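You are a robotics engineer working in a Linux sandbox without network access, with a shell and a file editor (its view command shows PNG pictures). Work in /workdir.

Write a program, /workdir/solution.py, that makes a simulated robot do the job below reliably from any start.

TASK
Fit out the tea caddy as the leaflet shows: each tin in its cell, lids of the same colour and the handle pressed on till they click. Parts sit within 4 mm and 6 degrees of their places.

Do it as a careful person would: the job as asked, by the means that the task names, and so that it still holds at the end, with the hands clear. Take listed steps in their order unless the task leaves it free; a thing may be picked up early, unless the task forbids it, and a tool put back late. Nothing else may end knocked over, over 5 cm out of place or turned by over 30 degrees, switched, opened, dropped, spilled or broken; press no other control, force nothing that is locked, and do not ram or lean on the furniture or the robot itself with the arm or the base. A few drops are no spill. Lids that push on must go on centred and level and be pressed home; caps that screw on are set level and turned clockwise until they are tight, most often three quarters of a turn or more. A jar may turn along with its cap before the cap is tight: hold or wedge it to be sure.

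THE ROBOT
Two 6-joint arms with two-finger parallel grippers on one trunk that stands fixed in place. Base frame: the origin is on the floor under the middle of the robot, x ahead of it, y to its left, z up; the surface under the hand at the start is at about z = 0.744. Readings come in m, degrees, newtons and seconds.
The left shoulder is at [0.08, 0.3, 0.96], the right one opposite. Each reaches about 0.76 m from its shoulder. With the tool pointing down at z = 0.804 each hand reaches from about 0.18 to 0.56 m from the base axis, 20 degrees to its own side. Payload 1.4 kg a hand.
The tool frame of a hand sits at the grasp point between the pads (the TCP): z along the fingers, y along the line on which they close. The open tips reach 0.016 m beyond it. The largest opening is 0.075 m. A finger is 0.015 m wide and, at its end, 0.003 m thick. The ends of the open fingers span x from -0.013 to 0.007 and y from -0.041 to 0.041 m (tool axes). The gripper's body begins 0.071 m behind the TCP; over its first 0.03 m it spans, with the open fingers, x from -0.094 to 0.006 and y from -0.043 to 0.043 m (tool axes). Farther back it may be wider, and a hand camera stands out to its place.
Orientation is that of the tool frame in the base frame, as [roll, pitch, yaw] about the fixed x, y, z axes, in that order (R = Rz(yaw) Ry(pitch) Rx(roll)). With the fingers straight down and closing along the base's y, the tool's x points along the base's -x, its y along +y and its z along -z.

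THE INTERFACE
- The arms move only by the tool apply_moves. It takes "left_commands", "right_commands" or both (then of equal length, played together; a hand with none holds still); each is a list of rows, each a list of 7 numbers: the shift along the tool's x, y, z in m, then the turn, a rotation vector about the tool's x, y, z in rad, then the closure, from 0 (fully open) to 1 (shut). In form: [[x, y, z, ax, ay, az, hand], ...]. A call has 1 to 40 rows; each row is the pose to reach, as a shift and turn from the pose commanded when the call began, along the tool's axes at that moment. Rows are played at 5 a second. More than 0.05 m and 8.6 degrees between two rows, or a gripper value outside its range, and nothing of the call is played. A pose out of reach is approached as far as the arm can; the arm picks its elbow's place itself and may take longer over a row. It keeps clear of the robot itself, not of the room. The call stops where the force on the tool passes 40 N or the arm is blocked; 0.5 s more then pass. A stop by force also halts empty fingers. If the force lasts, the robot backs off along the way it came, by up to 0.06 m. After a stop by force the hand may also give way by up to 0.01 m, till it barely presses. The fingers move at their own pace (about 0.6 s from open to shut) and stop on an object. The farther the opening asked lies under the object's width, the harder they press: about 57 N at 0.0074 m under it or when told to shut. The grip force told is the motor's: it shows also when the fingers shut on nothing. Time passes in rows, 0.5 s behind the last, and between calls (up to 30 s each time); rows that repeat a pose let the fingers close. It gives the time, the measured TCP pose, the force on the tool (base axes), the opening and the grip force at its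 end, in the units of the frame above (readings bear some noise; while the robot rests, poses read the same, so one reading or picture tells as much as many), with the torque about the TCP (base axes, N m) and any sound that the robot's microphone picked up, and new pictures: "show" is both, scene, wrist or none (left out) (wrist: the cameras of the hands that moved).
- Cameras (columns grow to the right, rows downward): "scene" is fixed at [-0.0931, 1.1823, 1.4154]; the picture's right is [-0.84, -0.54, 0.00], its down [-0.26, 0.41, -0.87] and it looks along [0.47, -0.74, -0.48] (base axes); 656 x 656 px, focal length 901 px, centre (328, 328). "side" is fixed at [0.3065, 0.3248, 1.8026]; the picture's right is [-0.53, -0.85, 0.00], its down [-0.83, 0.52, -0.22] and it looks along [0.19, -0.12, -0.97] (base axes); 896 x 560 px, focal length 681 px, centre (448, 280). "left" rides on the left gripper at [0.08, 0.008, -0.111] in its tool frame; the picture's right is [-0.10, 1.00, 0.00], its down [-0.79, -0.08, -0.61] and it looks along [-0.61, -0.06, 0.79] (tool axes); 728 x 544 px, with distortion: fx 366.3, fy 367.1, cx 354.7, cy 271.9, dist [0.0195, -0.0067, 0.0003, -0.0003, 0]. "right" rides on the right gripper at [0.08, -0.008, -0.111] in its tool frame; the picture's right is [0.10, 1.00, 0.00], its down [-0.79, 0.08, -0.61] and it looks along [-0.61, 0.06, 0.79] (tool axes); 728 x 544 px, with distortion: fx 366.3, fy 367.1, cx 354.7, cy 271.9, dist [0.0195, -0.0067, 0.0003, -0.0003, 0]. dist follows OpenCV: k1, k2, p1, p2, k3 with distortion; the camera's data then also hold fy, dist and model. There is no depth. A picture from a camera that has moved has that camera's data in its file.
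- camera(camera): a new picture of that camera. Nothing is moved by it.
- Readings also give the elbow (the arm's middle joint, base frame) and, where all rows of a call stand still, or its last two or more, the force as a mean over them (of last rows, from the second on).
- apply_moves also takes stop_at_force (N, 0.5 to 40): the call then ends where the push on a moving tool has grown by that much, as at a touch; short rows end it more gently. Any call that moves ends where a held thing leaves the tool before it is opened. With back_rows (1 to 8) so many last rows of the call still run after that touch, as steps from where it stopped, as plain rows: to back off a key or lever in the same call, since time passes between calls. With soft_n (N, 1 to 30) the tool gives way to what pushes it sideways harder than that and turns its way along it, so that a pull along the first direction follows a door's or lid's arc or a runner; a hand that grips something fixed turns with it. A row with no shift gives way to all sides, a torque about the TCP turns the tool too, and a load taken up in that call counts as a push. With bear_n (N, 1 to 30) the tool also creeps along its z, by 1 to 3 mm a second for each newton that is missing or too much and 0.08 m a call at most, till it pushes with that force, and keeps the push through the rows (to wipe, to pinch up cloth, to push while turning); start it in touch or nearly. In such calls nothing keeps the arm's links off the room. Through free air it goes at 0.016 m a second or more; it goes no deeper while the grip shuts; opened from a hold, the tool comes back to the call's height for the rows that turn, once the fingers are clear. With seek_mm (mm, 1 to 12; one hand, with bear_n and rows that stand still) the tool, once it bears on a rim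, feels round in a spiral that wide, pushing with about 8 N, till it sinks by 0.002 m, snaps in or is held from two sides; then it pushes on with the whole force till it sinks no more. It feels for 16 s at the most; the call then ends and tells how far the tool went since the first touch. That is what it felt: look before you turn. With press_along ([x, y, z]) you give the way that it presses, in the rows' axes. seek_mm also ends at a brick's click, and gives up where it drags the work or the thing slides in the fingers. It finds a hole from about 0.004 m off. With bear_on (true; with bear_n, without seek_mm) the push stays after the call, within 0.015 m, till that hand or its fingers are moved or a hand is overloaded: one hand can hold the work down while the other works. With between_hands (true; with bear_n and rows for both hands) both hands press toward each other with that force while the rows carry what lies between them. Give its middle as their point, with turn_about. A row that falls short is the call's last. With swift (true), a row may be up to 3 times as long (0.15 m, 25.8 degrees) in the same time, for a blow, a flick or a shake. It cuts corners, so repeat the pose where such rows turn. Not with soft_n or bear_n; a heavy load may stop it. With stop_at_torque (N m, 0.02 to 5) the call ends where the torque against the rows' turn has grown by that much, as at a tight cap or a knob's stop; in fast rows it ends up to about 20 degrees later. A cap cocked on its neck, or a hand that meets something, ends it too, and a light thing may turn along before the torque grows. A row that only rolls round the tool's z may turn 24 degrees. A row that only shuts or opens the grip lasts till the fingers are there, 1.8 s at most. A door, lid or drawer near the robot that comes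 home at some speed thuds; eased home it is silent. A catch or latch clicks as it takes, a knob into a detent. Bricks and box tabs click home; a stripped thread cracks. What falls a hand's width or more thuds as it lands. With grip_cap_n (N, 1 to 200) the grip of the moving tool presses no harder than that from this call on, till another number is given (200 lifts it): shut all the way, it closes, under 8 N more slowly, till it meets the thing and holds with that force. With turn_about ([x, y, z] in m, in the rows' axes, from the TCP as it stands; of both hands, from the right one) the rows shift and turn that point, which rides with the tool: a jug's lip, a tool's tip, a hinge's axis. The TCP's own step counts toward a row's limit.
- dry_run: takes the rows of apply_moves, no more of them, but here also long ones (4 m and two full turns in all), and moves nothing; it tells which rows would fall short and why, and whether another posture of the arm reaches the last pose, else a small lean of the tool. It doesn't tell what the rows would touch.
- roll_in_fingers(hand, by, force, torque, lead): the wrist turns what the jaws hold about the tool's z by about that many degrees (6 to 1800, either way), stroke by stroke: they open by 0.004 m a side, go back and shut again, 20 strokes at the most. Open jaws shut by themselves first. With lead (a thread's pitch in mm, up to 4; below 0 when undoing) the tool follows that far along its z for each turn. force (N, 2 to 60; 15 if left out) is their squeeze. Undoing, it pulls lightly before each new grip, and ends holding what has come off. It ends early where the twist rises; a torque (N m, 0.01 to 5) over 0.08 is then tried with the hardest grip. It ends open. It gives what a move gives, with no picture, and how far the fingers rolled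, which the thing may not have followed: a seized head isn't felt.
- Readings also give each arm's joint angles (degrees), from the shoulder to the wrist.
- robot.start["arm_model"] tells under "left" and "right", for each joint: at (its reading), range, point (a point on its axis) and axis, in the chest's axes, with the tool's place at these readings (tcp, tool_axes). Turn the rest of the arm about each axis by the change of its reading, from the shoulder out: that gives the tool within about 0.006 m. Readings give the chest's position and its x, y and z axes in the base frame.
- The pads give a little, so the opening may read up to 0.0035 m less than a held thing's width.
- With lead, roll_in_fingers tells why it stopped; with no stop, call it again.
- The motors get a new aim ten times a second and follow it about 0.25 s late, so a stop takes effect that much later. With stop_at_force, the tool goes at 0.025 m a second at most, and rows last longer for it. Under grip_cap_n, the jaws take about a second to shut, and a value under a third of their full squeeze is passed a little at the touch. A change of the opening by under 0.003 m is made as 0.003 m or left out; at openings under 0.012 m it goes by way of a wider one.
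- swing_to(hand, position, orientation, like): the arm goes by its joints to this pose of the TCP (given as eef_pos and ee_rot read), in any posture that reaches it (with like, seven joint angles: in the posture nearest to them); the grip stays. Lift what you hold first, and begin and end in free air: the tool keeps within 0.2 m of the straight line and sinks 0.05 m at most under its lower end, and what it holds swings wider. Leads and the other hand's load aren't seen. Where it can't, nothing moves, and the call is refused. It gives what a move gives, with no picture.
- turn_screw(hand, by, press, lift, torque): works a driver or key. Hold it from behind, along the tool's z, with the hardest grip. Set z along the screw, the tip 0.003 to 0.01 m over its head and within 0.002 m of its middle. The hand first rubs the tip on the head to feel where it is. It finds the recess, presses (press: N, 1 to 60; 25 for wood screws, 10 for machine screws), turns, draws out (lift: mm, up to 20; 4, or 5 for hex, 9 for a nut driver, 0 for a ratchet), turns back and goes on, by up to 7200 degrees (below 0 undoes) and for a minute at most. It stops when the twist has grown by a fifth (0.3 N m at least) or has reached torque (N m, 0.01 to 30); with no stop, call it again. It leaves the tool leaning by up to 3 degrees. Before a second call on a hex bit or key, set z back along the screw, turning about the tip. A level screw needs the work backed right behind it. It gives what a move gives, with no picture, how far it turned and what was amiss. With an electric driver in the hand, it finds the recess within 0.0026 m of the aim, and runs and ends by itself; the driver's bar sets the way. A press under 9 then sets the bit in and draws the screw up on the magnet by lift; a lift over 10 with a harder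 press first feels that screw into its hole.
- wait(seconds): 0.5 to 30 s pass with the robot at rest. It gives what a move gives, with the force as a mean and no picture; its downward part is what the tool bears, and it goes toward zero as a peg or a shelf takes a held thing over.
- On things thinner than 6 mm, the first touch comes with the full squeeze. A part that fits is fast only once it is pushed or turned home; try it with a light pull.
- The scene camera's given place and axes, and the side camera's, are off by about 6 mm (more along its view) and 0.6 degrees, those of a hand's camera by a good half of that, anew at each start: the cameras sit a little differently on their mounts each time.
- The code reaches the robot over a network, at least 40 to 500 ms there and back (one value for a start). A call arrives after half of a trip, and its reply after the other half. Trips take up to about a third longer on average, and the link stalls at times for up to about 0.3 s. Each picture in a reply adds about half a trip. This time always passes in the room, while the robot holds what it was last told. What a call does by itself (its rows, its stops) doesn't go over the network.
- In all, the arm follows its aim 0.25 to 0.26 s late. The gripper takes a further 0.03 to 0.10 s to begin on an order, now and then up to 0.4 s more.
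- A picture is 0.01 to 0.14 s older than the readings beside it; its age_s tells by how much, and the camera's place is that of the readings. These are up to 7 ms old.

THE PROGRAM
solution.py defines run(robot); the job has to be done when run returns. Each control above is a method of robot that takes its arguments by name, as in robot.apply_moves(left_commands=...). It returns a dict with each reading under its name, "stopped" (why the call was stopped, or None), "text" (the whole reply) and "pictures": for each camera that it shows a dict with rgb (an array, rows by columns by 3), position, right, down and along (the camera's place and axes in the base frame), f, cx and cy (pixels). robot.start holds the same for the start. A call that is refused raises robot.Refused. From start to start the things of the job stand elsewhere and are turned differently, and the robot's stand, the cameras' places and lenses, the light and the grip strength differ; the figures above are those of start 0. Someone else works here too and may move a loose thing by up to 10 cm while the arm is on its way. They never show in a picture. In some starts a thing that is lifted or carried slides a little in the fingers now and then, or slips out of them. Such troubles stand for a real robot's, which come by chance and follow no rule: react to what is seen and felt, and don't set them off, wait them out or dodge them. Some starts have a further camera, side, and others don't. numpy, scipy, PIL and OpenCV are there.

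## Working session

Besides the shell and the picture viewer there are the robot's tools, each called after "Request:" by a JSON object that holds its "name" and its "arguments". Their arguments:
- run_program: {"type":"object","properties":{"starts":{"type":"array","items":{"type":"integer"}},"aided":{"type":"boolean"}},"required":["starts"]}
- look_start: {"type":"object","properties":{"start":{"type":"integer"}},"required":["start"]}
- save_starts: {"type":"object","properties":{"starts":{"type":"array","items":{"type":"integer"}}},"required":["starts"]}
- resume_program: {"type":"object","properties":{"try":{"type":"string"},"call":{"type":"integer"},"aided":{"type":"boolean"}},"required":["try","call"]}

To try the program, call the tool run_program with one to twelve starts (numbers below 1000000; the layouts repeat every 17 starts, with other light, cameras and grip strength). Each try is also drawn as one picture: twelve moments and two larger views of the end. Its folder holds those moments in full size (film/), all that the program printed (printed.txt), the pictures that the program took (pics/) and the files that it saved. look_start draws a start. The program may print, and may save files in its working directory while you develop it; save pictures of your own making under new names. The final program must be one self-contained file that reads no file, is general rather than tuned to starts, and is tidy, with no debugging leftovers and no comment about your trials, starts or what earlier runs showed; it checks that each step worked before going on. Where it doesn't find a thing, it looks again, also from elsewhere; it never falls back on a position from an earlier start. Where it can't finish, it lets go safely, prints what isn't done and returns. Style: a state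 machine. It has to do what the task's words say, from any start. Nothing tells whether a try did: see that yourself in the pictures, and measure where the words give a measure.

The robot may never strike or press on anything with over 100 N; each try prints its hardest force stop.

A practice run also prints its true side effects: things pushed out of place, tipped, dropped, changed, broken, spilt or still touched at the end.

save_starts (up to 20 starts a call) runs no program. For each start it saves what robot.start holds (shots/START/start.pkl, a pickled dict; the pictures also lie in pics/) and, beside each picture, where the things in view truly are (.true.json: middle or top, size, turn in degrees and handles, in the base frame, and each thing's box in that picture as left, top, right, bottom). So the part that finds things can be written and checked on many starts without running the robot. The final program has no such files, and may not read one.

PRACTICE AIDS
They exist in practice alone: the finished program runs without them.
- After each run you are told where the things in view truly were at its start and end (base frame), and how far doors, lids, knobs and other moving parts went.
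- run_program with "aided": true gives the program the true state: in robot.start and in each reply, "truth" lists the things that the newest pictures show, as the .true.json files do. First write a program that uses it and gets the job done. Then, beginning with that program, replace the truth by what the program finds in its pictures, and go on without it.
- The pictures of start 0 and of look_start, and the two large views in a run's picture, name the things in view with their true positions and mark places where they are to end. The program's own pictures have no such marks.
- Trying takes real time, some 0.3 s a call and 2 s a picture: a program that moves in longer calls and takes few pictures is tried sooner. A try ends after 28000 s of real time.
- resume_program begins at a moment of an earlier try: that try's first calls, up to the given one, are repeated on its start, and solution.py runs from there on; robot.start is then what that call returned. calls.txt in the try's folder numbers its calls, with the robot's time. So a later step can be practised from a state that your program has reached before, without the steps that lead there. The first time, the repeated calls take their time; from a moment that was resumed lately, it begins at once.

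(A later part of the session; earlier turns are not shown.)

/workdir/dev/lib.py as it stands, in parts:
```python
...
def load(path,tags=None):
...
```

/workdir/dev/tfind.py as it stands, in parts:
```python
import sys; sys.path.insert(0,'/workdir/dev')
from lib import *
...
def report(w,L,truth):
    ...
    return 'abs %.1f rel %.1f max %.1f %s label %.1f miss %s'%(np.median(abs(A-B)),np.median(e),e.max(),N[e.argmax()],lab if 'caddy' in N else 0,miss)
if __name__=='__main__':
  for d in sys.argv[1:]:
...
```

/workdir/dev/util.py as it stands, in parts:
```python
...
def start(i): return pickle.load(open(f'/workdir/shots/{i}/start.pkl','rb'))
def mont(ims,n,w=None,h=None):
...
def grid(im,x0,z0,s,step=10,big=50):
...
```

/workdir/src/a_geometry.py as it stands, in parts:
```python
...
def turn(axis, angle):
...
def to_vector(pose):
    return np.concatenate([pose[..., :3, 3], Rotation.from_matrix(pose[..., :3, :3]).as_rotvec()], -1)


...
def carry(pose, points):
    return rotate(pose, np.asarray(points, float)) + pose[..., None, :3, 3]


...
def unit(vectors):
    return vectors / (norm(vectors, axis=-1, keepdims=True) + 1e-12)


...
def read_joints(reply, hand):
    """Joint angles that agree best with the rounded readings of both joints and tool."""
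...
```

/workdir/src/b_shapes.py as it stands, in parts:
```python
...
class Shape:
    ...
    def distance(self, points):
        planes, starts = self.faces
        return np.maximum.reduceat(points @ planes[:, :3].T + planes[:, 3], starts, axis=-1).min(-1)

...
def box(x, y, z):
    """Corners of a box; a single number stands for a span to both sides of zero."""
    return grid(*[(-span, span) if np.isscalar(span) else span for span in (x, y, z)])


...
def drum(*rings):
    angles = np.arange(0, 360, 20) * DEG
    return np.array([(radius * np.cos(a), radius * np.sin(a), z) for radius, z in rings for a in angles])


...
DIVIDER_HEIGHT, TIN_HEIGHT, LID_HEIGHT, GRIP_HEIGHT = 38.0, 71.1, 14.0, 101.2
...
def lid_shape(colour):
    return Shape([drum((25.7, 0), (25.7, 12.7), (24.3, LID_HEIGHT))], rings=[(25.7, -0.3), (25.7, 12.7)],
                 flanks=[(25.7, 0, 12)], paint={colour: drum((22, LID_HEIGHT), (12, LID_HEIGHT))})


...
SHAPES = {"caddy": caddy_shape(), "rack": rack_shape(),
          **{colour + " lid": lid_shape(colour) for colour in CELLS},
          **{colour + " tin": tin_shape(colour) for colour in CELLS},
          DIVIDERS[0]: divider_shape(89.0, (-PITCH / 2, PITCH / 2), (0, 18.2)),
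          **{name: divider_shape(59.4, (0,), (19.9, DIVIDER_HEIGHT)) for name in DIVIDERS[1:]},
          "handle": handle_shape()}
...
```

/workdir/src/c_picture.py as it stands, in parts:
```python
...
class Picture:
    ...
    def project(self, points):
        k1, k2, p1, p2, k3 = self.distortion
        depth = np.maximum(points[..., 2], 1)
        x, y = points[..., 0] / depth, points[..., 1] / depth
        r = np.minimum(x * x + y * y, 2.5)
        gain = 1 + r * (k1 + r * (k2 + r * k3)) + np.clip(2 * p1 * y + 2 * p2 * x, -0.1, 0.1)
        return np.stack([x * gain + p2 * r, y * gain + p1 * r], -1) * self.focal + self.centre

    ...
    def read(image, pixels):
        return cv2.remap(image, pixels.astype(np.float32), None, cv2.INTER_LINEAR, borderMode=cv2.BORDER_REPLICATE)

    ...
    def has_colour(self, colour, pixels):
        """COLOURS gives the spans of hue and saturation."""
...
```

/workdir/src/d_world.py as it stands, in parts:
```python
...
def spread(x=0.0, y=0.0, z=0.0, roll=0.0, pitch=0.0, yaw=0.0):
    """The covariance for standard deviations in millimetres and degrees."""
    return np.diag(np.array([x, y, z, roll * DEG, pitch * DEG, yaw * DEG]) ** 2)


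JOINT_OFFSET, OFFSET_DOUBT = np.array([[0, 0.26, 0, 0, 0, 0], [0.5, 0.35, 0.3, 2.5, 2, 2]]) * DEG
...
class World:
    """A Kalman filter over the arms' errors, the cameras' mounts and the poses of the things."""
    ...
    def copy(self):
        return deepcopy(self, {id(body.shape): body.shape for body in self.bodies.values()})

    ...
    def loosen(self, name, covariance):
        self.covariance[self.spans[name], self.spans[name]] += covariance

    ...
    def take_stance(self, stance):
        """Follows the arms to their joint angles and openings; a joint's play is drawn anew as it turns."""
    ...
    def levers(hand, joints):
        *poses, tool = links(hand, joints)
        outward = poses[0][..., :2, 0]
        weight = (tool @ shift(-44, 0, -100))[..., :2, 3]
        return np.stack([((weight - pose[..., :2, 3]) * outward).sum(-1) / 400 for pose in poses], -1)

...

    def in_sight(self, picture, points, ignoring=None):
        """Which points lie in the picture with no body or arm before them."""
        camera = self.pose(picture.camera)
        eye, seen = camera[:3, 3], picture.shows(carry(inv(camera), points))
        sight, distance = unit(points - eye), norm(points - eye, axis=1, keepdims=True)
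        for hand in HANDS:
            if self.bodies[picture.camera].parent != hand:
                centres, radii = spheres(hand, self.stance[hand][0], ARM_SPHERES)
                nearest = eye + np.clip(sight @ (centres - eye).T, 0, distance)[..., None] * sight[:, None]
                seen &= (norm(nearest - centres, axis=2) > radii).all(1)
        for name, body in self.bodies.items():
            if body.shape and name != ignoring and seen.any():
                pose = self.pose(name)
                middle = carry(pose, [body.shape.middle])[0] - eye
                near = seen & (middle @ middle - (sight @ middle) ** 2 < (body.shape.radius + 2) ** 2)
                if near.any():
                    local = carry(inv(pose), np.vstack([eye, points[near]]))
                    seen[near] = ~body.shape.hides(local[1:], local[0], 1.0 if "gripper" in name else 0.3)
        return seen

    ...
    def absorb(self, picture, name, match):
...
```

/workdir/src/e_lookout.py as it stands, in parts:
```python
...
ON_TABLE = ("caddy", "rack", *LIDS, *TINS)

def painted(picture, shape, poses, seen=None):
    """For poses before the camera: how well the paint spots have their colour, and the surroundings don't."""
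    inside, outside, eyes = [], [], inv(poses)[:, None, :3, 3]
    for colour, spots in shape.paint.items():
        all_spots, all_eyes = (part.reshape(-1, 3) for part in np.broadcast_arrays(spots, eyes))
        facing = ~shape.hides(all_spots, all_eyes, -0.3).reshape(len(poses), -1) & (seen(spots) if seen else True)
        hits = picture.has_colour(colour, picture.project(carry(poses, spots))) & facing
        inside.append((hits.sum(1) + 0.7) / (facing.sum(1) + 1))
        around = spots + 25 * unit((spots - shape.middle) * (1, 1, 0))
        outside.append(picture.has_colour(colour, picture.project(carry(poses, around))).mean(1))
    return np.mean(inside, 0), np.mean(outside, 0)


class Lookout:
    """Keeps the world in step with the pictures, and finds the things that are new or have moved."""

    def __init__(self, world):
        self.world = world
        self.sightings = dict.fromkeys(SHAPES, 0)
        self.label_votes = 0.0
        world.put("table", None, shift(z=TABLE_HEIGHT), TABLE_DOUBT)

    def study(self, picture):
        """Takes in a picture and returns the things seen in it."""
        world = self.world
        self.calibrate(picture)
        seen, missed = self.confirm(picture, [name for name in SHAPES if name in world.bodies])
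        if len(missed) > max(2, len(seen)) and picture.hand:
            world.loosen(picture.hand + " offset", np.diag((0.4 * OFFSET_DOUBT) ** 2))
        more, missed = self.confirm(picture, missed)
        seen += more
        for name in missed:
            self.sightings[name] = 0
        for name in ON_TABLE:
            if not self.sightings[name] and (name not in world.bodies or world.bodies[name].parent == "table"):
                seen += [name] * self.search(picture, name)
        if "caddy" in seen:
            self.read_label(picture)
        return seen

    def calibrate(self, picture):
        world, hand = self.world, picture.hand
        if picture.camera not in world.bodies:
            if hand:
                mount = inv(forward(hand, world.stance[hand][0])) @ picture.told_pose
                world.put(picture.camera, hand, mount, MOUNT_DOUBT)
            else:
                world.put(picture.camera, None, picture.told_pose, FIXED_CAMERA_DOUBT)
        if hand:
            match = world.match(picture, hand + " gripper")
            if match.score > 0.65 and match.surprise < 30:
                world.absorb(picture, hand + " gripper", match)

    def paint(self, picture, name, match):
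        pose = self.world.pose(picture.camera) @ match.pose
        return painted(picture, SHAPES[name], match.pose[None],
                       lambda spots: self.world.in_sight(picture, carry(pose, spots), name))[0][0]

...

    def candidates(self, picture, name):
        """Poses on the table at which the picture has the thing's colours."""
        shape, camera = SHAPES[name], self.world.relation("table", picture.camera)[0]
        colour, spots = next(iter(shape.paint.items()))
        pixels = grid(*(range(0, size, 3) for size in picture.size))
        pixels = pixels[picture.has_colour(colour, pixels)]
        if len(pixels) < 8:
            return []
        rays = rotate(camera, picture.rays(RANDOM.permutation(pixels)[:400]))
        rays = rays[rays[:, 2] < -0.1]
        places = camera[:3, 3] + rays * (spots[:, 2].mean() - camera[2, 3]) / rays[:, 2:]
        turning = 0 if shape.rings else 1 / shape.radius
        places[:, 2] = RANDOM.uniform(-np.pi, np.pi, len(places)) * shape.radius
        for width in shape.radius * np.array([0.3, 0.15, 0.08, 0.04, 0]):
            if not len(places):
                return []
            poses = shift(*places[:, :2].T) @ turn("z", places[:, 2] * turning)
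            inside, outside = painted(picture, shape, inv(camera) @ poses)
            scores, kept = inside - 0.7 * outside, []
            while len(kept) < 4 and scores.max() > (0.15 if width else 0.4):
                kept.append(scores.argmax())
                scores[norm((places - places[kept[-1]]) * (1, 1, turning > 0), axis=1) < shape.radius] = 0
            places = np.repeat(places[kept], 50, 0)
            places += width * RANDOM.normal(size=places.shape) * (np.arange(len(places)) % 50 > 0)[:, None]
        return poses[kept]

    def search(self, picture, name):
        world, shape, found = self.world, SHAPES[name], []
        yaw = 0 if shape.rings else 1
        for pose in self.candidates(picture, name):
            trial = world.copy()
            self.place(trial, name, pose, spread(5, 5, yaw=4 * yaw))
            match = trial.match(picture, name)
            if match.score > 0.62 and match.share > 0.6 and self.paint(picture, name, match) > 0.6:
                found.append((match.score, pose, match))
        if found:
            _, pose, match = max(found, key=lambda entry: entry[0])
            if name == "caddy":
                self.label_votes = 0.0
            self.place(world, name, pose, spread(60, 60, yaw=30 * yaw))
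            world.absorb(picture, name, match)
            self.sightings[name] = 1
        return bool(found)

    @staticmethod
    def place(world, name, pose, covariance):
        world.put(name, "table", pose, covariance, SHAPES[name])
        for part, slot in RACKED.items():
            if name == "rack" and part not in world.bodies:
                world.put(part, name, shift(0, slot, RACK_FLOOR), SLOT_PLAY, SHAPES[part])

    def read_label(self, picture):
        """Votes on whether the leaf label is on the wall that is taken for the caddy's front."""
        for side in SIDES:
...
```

View /workdir/v/a.png

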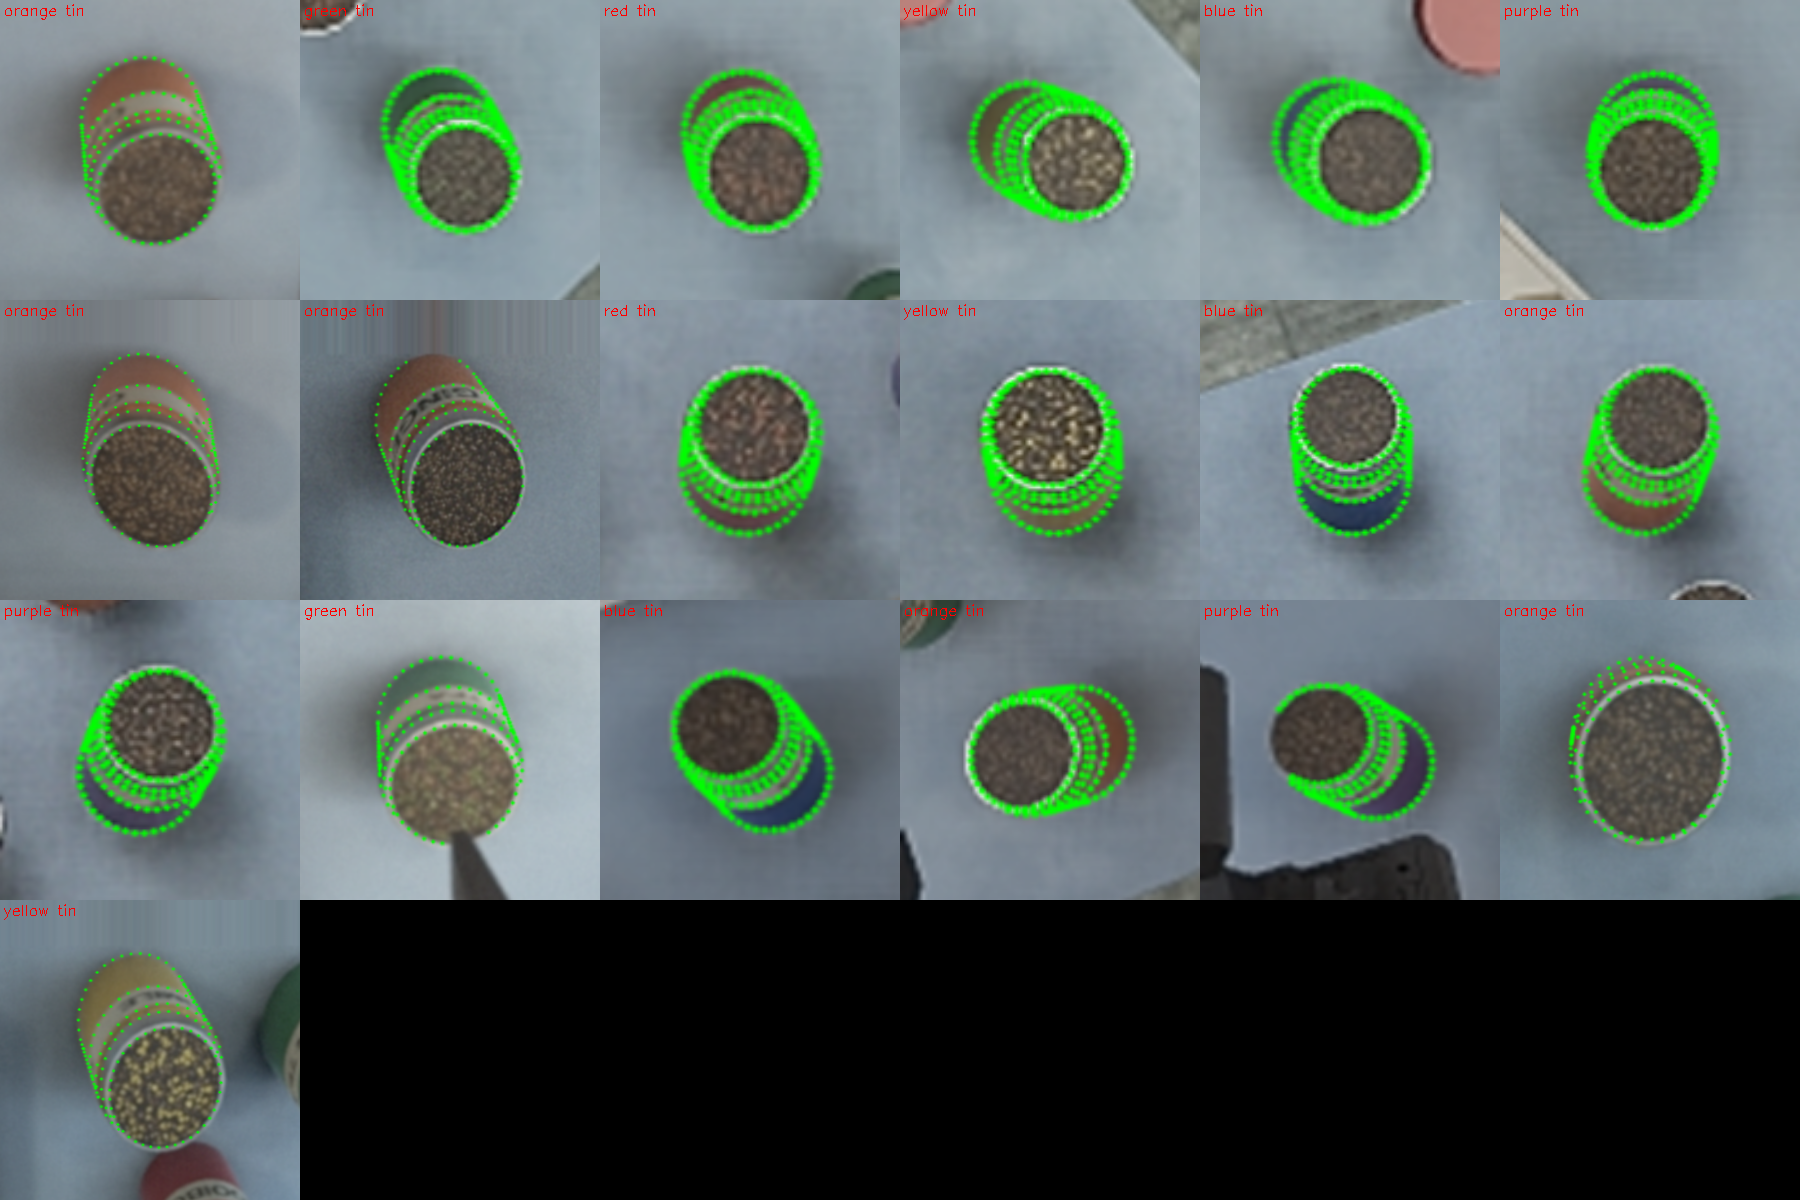

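```bash
cd /workdir && export OMP_NUM_THREADS=1 && python - <<'E'
s=open('src/b_shapes.py').read()
s=s.replace("drum((22, LID_HEIGHT), (12, LID_HEIGHT))","drum((22, LID_HEIGHT), (12, LID_HEIGHT), (25.7, 7))")
open('src/b_shapes.py','w').write(s)
s=open('src/e_lookout.py').read()
a=s.index('def painted');b=s.index('class Lookout')
s=s[:a]+'''def painted(picture, shape, poses):
    """For poses before the camera: which paint spots face it, have their colour, and have that colour around them."""
    tests = []
    for colour, spots in shape.paint.items():
        facing = shape.distance(spots + 4 * unit(inv(poses)[..., None, :3, 3] - spots)) > 1.9
        around = spots + 25 * unit((spots - shape.middle) * (1, 1, 0))
        tests.append([facing, *(picture.has_colour(colour, picture.project(carry(poses, points)))
                                for points in (spots, around))])
    return np.concatenate(tests, -1)


'''+s[b:]
a=s.index('    def study');b=s.index('    def calibrate')
s=s[:a]+'''    def study(self, picture, wanted=()):
        """Takes in a picture and returns the things seen in it."""
        world = self.world
        self.calibrate(picture)
        seen, doubted = self.confirm(picture, [name for name in SHAPES if name in world.bodies])
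        if len(doubted) > max(2, len(seen)) and picture.hand:
            world.loosen(picture.hand + " offset", np.diag((0.4 * OFFSET_DOUBT) ** 2))
        more, doubted = self.confirm(picture, doubted)
        seen += more
        for name in SHAPES:
            if doubted.get(name, 1) < 0.45:
                self.sightings[name] = 0
            loose = name in ON_TABLE and (name not in world.bodies or world.bodies[name].parent == "table")
            if loose and name not in seen and (name in doubted or name in wanted or not self.sightings[name]):
                seen += [name] * self.search(picture, name)
        if "caddy" in seen:
            self.read_label(picture)
        return seen

'''+s[b:]
a=s.index('    def paint(');b=s.index('    def candidates')
s=s[:a]+'''    def paint(self, picture, name, match, trust):
        """The share of the paint in sight that has its colour; with little in sight, the trust counts."""
        facing, coloured, _ = painted(picture, SHAPES[name], match.pose)
        spots = carry(self.world.pose(picture.camera) @ match.pose, np.vstack([*SHAPES[name].paint.values()]))
        facing &= self.world.in_sight(picture, spots, name)
        return ((facing & coloured).sum() + 4 * trust) / (facing.sum() + 4)

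    def confirm(self, picture, names):
        """The things seen where expected, and the scores of those that fit badly although in plain view."""
        seen, doubted = [], {}
        for name in names:
            match = self.world.match(picture, name)
            plausible = match.score and match.surprise < 30 and self.paint(picture, name, match, 1) > 0.4
            if plausible and match.score > 0.6 and match.share > 0.25:
                self.world.absorb(picture, name, match)
                self.sightings[name] += 1
                seen.append(name)
            elif match.share > 0.6:
                doubted[name] = match.score * plausible
        return seen, doubted

'''+s[b:]
s=s.replace('''            inside, outside = painted(picture, shape, inv(camera) @ poses)
            scores, kept = inside - 0.7 * outside, []
''','''            facing, coloured, around = painted(picture, shape, inv(camera) @ poses)
            scores, kept = (facing & coloured).sum(1) / (facing.sum(1) + 2) - 0.7 * around.mean(1), []
''').replace("match.score > 0.62 and match.share > 0.6 and self.paint(picture, name, match) > 0.6","match.score > 0.68 and match.share > 0.6 and self.paint(picture, name, match, 0) > 0.55")
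s+='''

class Ground:
    """A map that tells bare table from its edge and from things that aren't part of the job."""
    STEP, CORNER, SIZE = 10, np.array([0, -900]), (110, 180)

    def __init__(self):
        self.cells = self.CORNER + self.STEP * grid(*map(range, self.SIZE))
        self.views, self.votes = np.zeros((2, len(self.cells)))

    def study(self, world, picture):
        points = carry(world.pose("table"), np.c_[self.cells, np.ones(len(self.cells))])
        gap = world.clearance(points, [name for name in ON_TABLE if name in world.bodies], 80)
        seen = world.in_sight(picture, points)
        known = seen & (gap > 15) & (gap < 60)
        if known.sum() > 100:
            pixels = picture.project(carry(inv(world.pose(picture.camera)), points))
            red, green, blue = np.log(picture.read(cv2.blur(picture.rgb, (3, 3)), pixels[None])[0] + 3.0).T
            blueness, redness, brightness = (v - np.median(v[known]) for v in (blue - green, red - green, green))
            bare = (blueness > -0.09) & (blueness < 0.2) & (np.abs(redness) < 0.15) & (brightness > -0.6)
            self.views += seen | (gap < 10)
            self.votes += (seen & bare) | (gap < 10)

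    @cached_property
    def bare(self):
        bare = ((self.votes > 0.35 * self.views) & (self.votes > 1)).reshape(self.SIZE)
        return cv2.medianBlur(bare.astype(np.uint8), 3)

    def at(self, image, points):
        cell = np.clip(np.round((points[..., :2] - self.CORNER) / self.STEP), 0, np.subtract(self.SIZE, 1))
        return image[tuple(np.moveaxis(cell.astype(int), -1, 0))]

    def room(self, points):
        """How far the bare table reaches around each point."""
        return self.at(cv2.distanceTransform(self.bare, cv2.DIST_L2, 3) * self.STEP, points)

    def cluttered(self, points):
        return self.at(np.maximum.accumulate(self.bare) > self.bare, points)
'''
open('src/e_lookout.py','w').write(s)
s=open('src/d_world.py').read()
s=s.replace('''    def in_sight(''','''    def clearance(self, points, names, limit):
        """The distance, up to a limit, from each point to the nearest of these bodies."""
        gaps = np.full(points.shape[:-1], float(limit))
        for name in names:
            shape, pose = self.bodies[name].shape, self.pose(name)
            corners = carry(pose, box(*zip(shape.low, shape.high)))
            near = ((points > corners.min(0) - limit) & (points < corners.max(0) + limit)).all(-1)
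            if near.any():
                gaps[near] = np.minimum(gaps[near], shape.distance(carry(inv(pose), points[near])))
        return gaps

    def in_sight(''')
open('src/d_world.py','w').write(s)
s=open('dev/tfind.py').read()
s=s[:s.index("if __name__")]+'''def mapim(w,G):
    P=G.cells;g=w.clearance(np.c_[P,np.full(len(P),w.pose('table')[2,3]+3)],[n for n in ON_TABLE if n in w.bodies],20)
    im=np.zeros((len(P),3),np.uint8);im[G.bare.ravel()>0]=200;im[G.cluttered(P)]=(0,0,120);im[g<0]=(0,160,0)
    return cv2.resize(im.reshape(*G.SIZE,3)[::-1,::-1],None,fx=2.5,fy=2.5,interpolation=0)
if __name__=='__main__':
  for d in sys.argv[1:]:
    pics,truth=load('runs/'+d,('start','survey'));w=World(pics[0].stance);L=Lookout(w);G=Ground();t0=time.time();c=[]
    for p in pics:
        w.take_stance(p.stance);c.append(p.camera[:2]+str(len(L.study(p))));G.study(w,p)
    print(d,report(w,L,truth),min(L.sightings[n] for n in ON_TABLE),'%.0fs'%(time.time()-t0));cv2.imwrite('/tmp/map_%s.png'%d,mapim(w,G))
'''
open('dev/tfind.py','w').write(s)
E
python dev/tfind.py 008_start{9,18,20,22} 005_start{0,11} & python dev/tfind.py 008_start{23,27,29,33} 005_start{14,15}; wait; python -c "
import sys;sys.path.insert(0,'dev')
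from util import *
cv2.imwrite('v/a.png',mont([cv2.imread(f) for f in sorted(glob.glob('/tmp/map_*'))],4))"
```

```text
008_start9 abs 2.0 rel 0.9 max 2.3 green tin label 4.2 miss [] 3 6s
008_start18 abs 2.5 rel 0.8 max 1.9 orange tin label 1.2 miss [] 2 6s
008_start20 abs 2.1 rel 1.2 max 1.8 orange tin label 0.8 miss [] 4 6s
008_start22 abs 1.9 rel 1.0 max 2.0 purple tin label 3.6 miss [] 4 6s
005_start0 abs 2.1 rel 1.2 max 1.8 orange lid label 3.0 miss [] 1 5s
005_start11 abs 3.8 rel 1.4 max 2.5 orange tin label 0.6 miss ['blue lid'] 0 5s
008_start23 abs 1.6 rel 0.8 max 1.4 purple lid label 3.0 miss [] 2 7s
008_start27 abs 4.4 rel 3.2 max 34.4 rack label 2.4 miss [] 2 7s
008_start29 abs 0.8 rel 0.8 max 1.5 blue tin label 4.2 miss [] 4 7s
008_start33 abs 2.9 rel 1.1 max 1.7 green tin label 1.2 miss [] 5 6s
005_start14 abs 3.2 rel 0.7 max 2.4 orange tin label -0.0 miss [] 1 5s
005_start15 abs 1.7 rel 1.1 max 1.7 yellow lid label -0.0 miss ['red lid'] 0 5s
```

View /workdir/v/a.png

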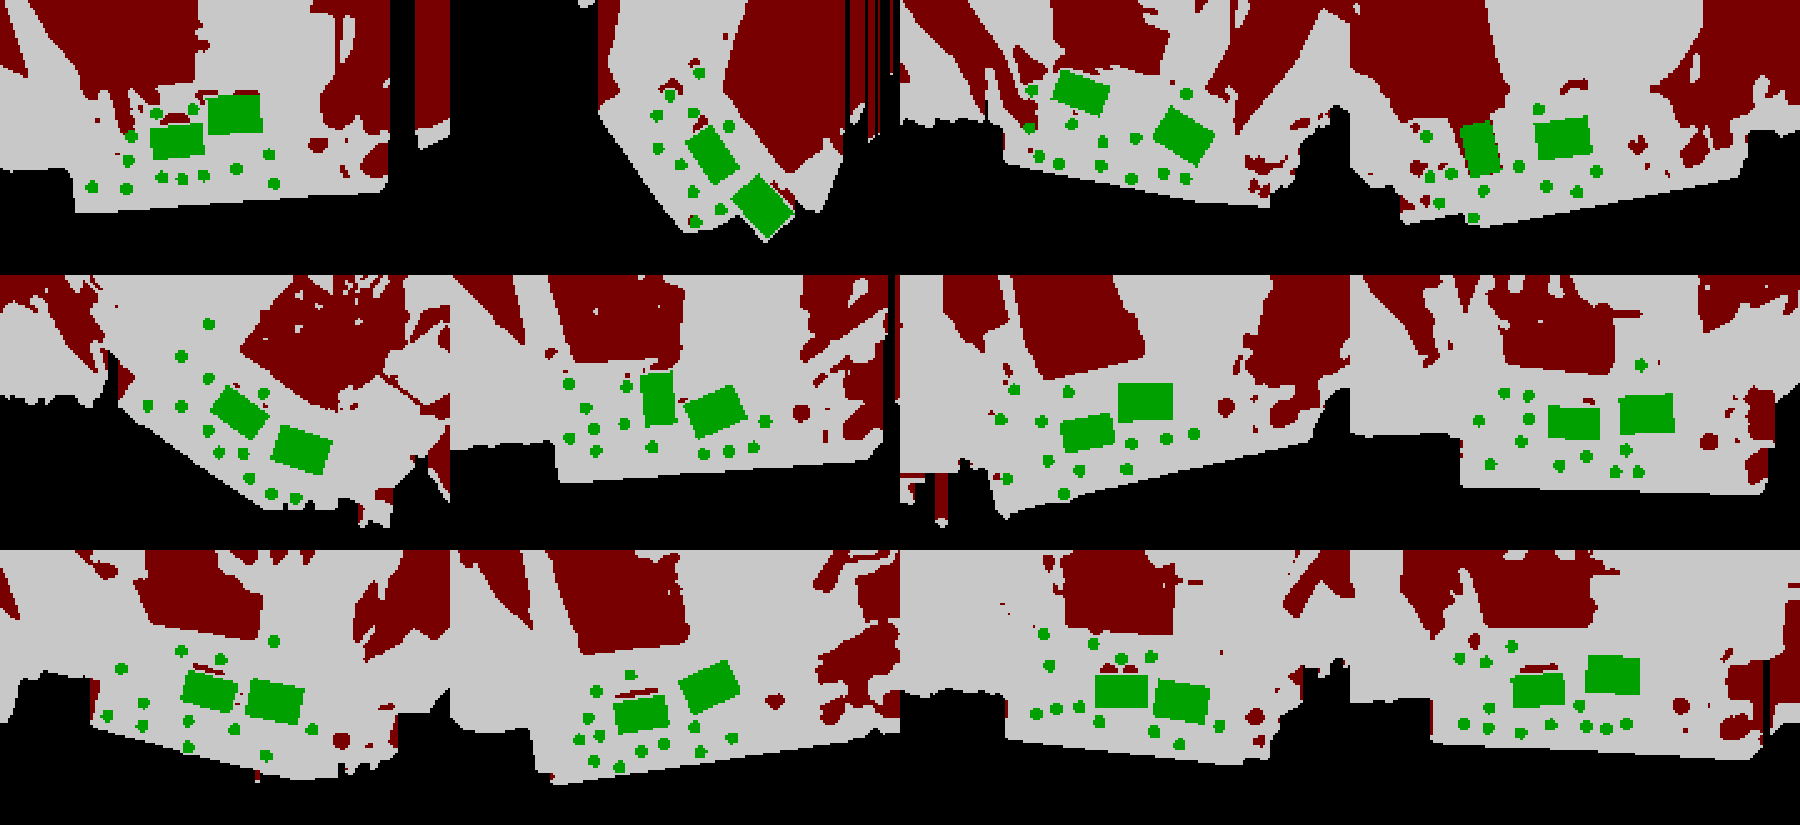

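```bash
cd /workdir && export OMP_NUM_THREADS=1 && cat > /tmp/a.py <<'E'
import sys; sys.path.insert(0,'/workdir/dev')
from tfind import *
pics,truth=load('runs/008_start27',('start','survey'))
om=World.match
def match(s,p,n):
    m=om(s,p,n)
    if n=='rack' and m.score: log.append('%d %s %s %.2f %.2f %s'%(p.k,p.camera[:2],'known' if s is w else 'trial',m.score,m.share,to_vector(s.pose(p.camera)@m.pose)[[0,1,5]]))
    return m
World.match=match
for k in range(6):
    log=[];w=World(pics[0].stance);L=Lookout(w)
    for p in pics: w.take_stance(p.stance);L.study(p)
    r=report(w,L,truth);print(r)
    if 'rack' in r: break
print('\n'.join(log));print([t for t in truth if 'long' in t['name']])
E
python /tmp/a.py
```

```text
abs 4.1 rel 1.1 max 1.5 yellow lid label 3.6 miss []
abs 2.9 rel 1.1 max 1.5 orange lid label 3.0 miss []
abs 2.9 rel 1.1 max 1.5 orange lid label 3.6 miss []
abs 3.0 rel 1.1 max 1.5 orange lid label 3.6 miss []
abs 2.8 rel 1.1 max 1.6 orange lid label 3.0 miss []
abs 3.1 rel 1.1 max 1.5 orange lid label 3.6 miss []
0 sc trial 0.35 0.31 [509.79  82.4    1.19]
0 sc trial 0.90 0.87 [ 500.97 -206.93   -1.76]
0 sc trial 0.79 0.60 [ 461.97 -199.6     1.38]
0 sc trial 0.27 0.10 [560.64  68.33  -1.82]
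0 ri known 0.94 0.76 [ 506.55 -204.19   -1.77]
0 le known 0.93 0.68 [ 506.2  -205.75   -1.77]
0 si known 0.79 0.83 [ 507.21 -205.74   -1.77]
1 ri known 0.83 0.64 [ 507.13 -205.12   -1.77]
1 le known 0.88 0.58 [ 506.97 -205.41   -1.77]
2 ri known 0.82 0.75 [ 510.04 -205.86   -1.77]
3 ri known 0.96 0.92 [ 508.   -204.66   -1.77]
4 ri known 0.91 0.94 [ 508.47 -205.03   -1.77]
4 le known 0.87 0.52 [ 507.63 -205.59   -1.77]
[{'name': 'long divider', 'centre': [0.509, -0.202, 0.756], 'size': [0.178, 0.005, 0.038], 'yaw': -101.0, 'tilt': 0, 'foot_top_z': [0.737, 0.775]}]
```

```bash
cd /workdir && export OMP_NUM_THREADS=1 && python - <<'E'
s=open('src/e_lookout.py').read()
a=s.index('    def search');b=s.index('    @staticmethod\n    def place')
s=s[:a]+'''    def search(self, picture, name):
        world, found = self.world, []
        yaw = 0 if SHAPES[name].rings else 1
        for pose in self.candidates(picture, name):
            if name == "caddy" and name in world.bodies and pose[:3, 0] @ world.pose(name)[:3, 0] < 0:
                pose = pose @ turn("z", np.pi)
            trial = world.copy()
            self.place(trial, name, pose, spread(5, 5, yaw=4 * yaw))
            match = trial.match(picture, name)
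            if match.score > 0.68 and match.share > 0.55 and self.paint(picture, name, match, 0) > 0.55:
                trial.absorb(picture, name, match)
                riders = [trial.match(picture, part) for part, body in trial.bodies.items() if body.parent == name]
                scores = [rider.score for rider in (match, *riders) if rider.share > 0.4]
                if min(scores) > 0.4:
                    found.append((np.mean(scores), pose, match))
        if found:
            _, pose, match = max(found, key=lambda entry: entry[0])
            self.place(world, name, pose, spread(60, 60, yaw=30 * yaw))
            world.absorb(picture, name, match)
            self.sightings[name] = 1
        return bool(found)

'''+s[b:]
open('src/e_lookout.py','w').write(s)
E
cat > /tmp/a.py <<'E'
import sys; sys.path.insert(0,'/workdir/dev')
from lib import *
A=[]
for st in (9,18,20,22,23,27,29,33):
    L=pickle.load(open(f'runs/008_start{st}/log.pkl','rb'))
    for h in HANDS:
        Q=np.array([read_joints(r,h) for _,_,r in L]);C=np.array([c[h] for _,c,_ in L]);F=np.array([r.get(h+'_mean force',r[h+'_contact_force']) for _,_,r in L])
        A.append((h,Q[1:],np.diff(Q,axis=0)/DEG,(C-Q)[1:]/DEG,F[1:]))
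pickle.dump(A,open('/tmp/fr.pkl','wb'))
for j in range(6):
    P=[];R=[];R0=[]
    for h,Q,D,E,F in A:
        ok=abs(D[:,j])>3;s=np.sign(D[ok,j]);l=World.levers(h,Q)[ok,j]
        X=np.c_[s,s*abs(l),s*0+1,l] if j in(1,2,3) else np.c_[s,s*0+1]
        p=solve(X.T@X+.02*np.eye(X.shape[1]),X.T@E[ok,j]);P.append(p);R+=list(E[ok,j]-X@p)
    print(j,np.mean(P,0),np.std(P,0),'res',np.std(R).round(2),np.median(np.abs(R)).round(2))
h,Q,D,E,F=A[1];print(np.c_[D[:,1:4],World.levers(h,Q)[:,1:4],E][:14])
print(L[3][2]['text'][:900])
E
python /tmp/a.py
```

```text
0 [ 0.41 -0.02] [0.04 0.04] res 0.11 0.07
1 [-0.03  1.48 -0.01 -0.15] [0.31 0.38 0.23 0.31] res 0.16 0.1
2 [ 0.67  0.51 -0.13 -0.07] [0.31 0.43 0.27 0.35] res 0.19 0.12
3 [ 0.75  0.69 -0.02 -0.39] [0.12 0.65 0.04 0.73] res 0.21 0.11
4 [ 0.98 -0.01] [0.1  0.16] res 0.2 0.13
5 [ 0.76 -0.03] [0.08 0.04] res 0.18 0.1
[[ -3.37  -0.68   9.6    0.63   0.59  -0.04   0.23  -0.74  -1.2    0.64  -0.25   0.62]
 [ -1.72  -2.78  -4.77   0.67   0.65   0.02  -0.19   0.22  -1.6   -0.73   0.62   0.18]
 [  3.98  -3.1   -5.19   0.74   0.67   0.04  -0.52   1.09  -1.44  -0.46  -0.67  -1.16]
 [ -2.61   1.49   3.99   0.69   0.65   0.03  -0.3   -1.14   0.02   0.46   0.6    0.67]
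 [  8.41 -16.24  -8.94   0.87   0.74   0.13   0.03   1.05  -1.26  -0.94   0.41   0.3 ]
 [  8.26  17.18 -16.12   0.91   0.68   0.06  -0.36   0.89   0.88  -0.84  -1.1   -0.53]
 [ -5.09   8.77 -25.14   0.94   0.78   0.17  -0.4   -1.62   0.69  -0.58  -1.04   0.52]
 [-18.85  11.34   3.97   0.79   0.83   0.21   0.91  -1.27   1.16   0.74   1.24  -0.48]
 [ 24.71 -32.36  27.52   0.96   0.73   0.1   -0.4    1.14  -1.02   0.74  -1.18   0.56]
 [  5.87   5.15  -7.13   0.97   0.68   0.06  -0.5    1.15   0.55  -0.73  -1.21   0.77]
 [-12.54   9.04   8.55   0.83   0.67   0.04  -0.19  -1.53   0.6    1.05   0.94   0.91]
 [ 22.04 -34.63  19.9    1.02   0.63   0.     0.36   1.18  -1.09   0.68  -1.17  -0.75]
 [-30.92  60.68 -14.08   0.56   0.5   -0.07  -0.38  -1.24   0.89  -0.92  -1.19  -0.44]
 [ 13.85 -39.92  14.92   0.82   0.61  -0.02   0.49   1.27  -1.25   0.58   0.9   -0.71]]
time_s: 13.1
left_eef_pos: [0.3476, 0.2509, 0.9994]
left_ee_rot: [169.8, 13.6, -165.4]
left_contact_force: [-5.8, 3.5, -3.0]
left_mean force: [-5.7, 3.27, -3.53]
left_torque: [-0.01, 0.14, -0.1]
left_width: 0.0082
left_grasp_force: 0.0
left_joint angles: [14.3, 6.2, 0.0, 93.1, 73.8, 105.5, 29.2]
left_elbow: [0.107, 0.2881, 1.2219]
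right_eef_pos: [0.3466, -0.2492, 0.9988]
right_ee_rot: [170.3, 13.6, -145.4]
right_contact_force: [-5.9, 1.0, -2.8]
right_mean force: [-6.42, 0.87, -3.46]
right_torque: [-0.09, 0.15, -0.08]
right_width: 0.0082
right_grasp_force: 0.1
right_joint angles: [5.6, 5.8, 0.0, 93.6, 73.4, 75.0, -29.2]
right_elbow: [0.1071, -0.2951, 1.2229]
left joints allow a turn about the tool's z of: [160.0, -90.0]
right joints allow a turn about the tool's z of: [160.0, -90.0]
chest position: [-0.0001, 0.0, 0.9601]
chest axes: [[1.0, 0.0, 0.0], [0.0, 1.0, 0.0], [0.0, 0.0, 1.0]]
```

```bash
cd /workdir && ls runs/008_start9/pics | head -8; head -5 runs/008_start9/calls.txt | cut -c1-200; df -h /workdir /tmp | cat; du -sh runs; python -c "
import pickle
s=pickle.load(open('shots/0/start.pkl','rb'))
print([ (j['at'],j['range']) for j in s['arm_model']['right']['joints']] if 'joints' in s['arm_model']['right'] else s['arm_model']['right'])
"; grep -h -i "swing" runs/00[367]*/calls.txt | head -3 | cut -c1-300
```

```text
000_left.json
000_left.png
000_right.json
000_right.png
000_scene.json
000_scene.png
000_side.json
000_side.png
1 3.1 s apply_moves
2 7.1 s apply_moves
3 12.6 s apply_moves
4 16.3 s apply_moves
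5 23.4 s apply_moves
Filesystem      Size  Used Avail Use% Mounted on
/dev/vda        252G  3.8G   78G   5% /
/dev/vda        252G  3.8G   78G   5% /
1.4G	runs
{'at': [45.8, 19.54, 0.0, 84.31, 76.02, 90.42, 44.52], 'range': [[-148.0, 173.0], [-88.0, 118.0], [0.0, 0.0], [2.0, 175.0], [-88.0, 88.0], [2.0, 178.0], [-118.0, 118.0]], 'point': [[0.06, -0.3, -0.0409], [0.0739, -0.2856, 0.0], [0.0739, -0.2856, 0.0], [0.1355, -0.2223, 0.2488], [0.3113, -0.0415, 0.2484], [0.339, -0.0131, 0.1745], [0.3117, -0.0415, 0.1391]], 'axis': [[0.0, 0.0, 1.0], [-0.717, 0.6971, 0.0], [0.0, 0.0, 0.0], [-0.717, 0.6971, 0.0], [-0.717, 0.6971, 0.0], [-0.6971, -0.717, -0.0023], [0.0068, -0.0034, -1.0]], 'slides': [False, False, False, False, False, False, False], 'tcp': [0.2686, -0.0429, 0.0078], 'tool_axes': [[-0.9997, -0.0224, -0.0067], [-0.0223, 0.9997, -0.0036], [0.0068, -0.0034, -1.0]]}
```

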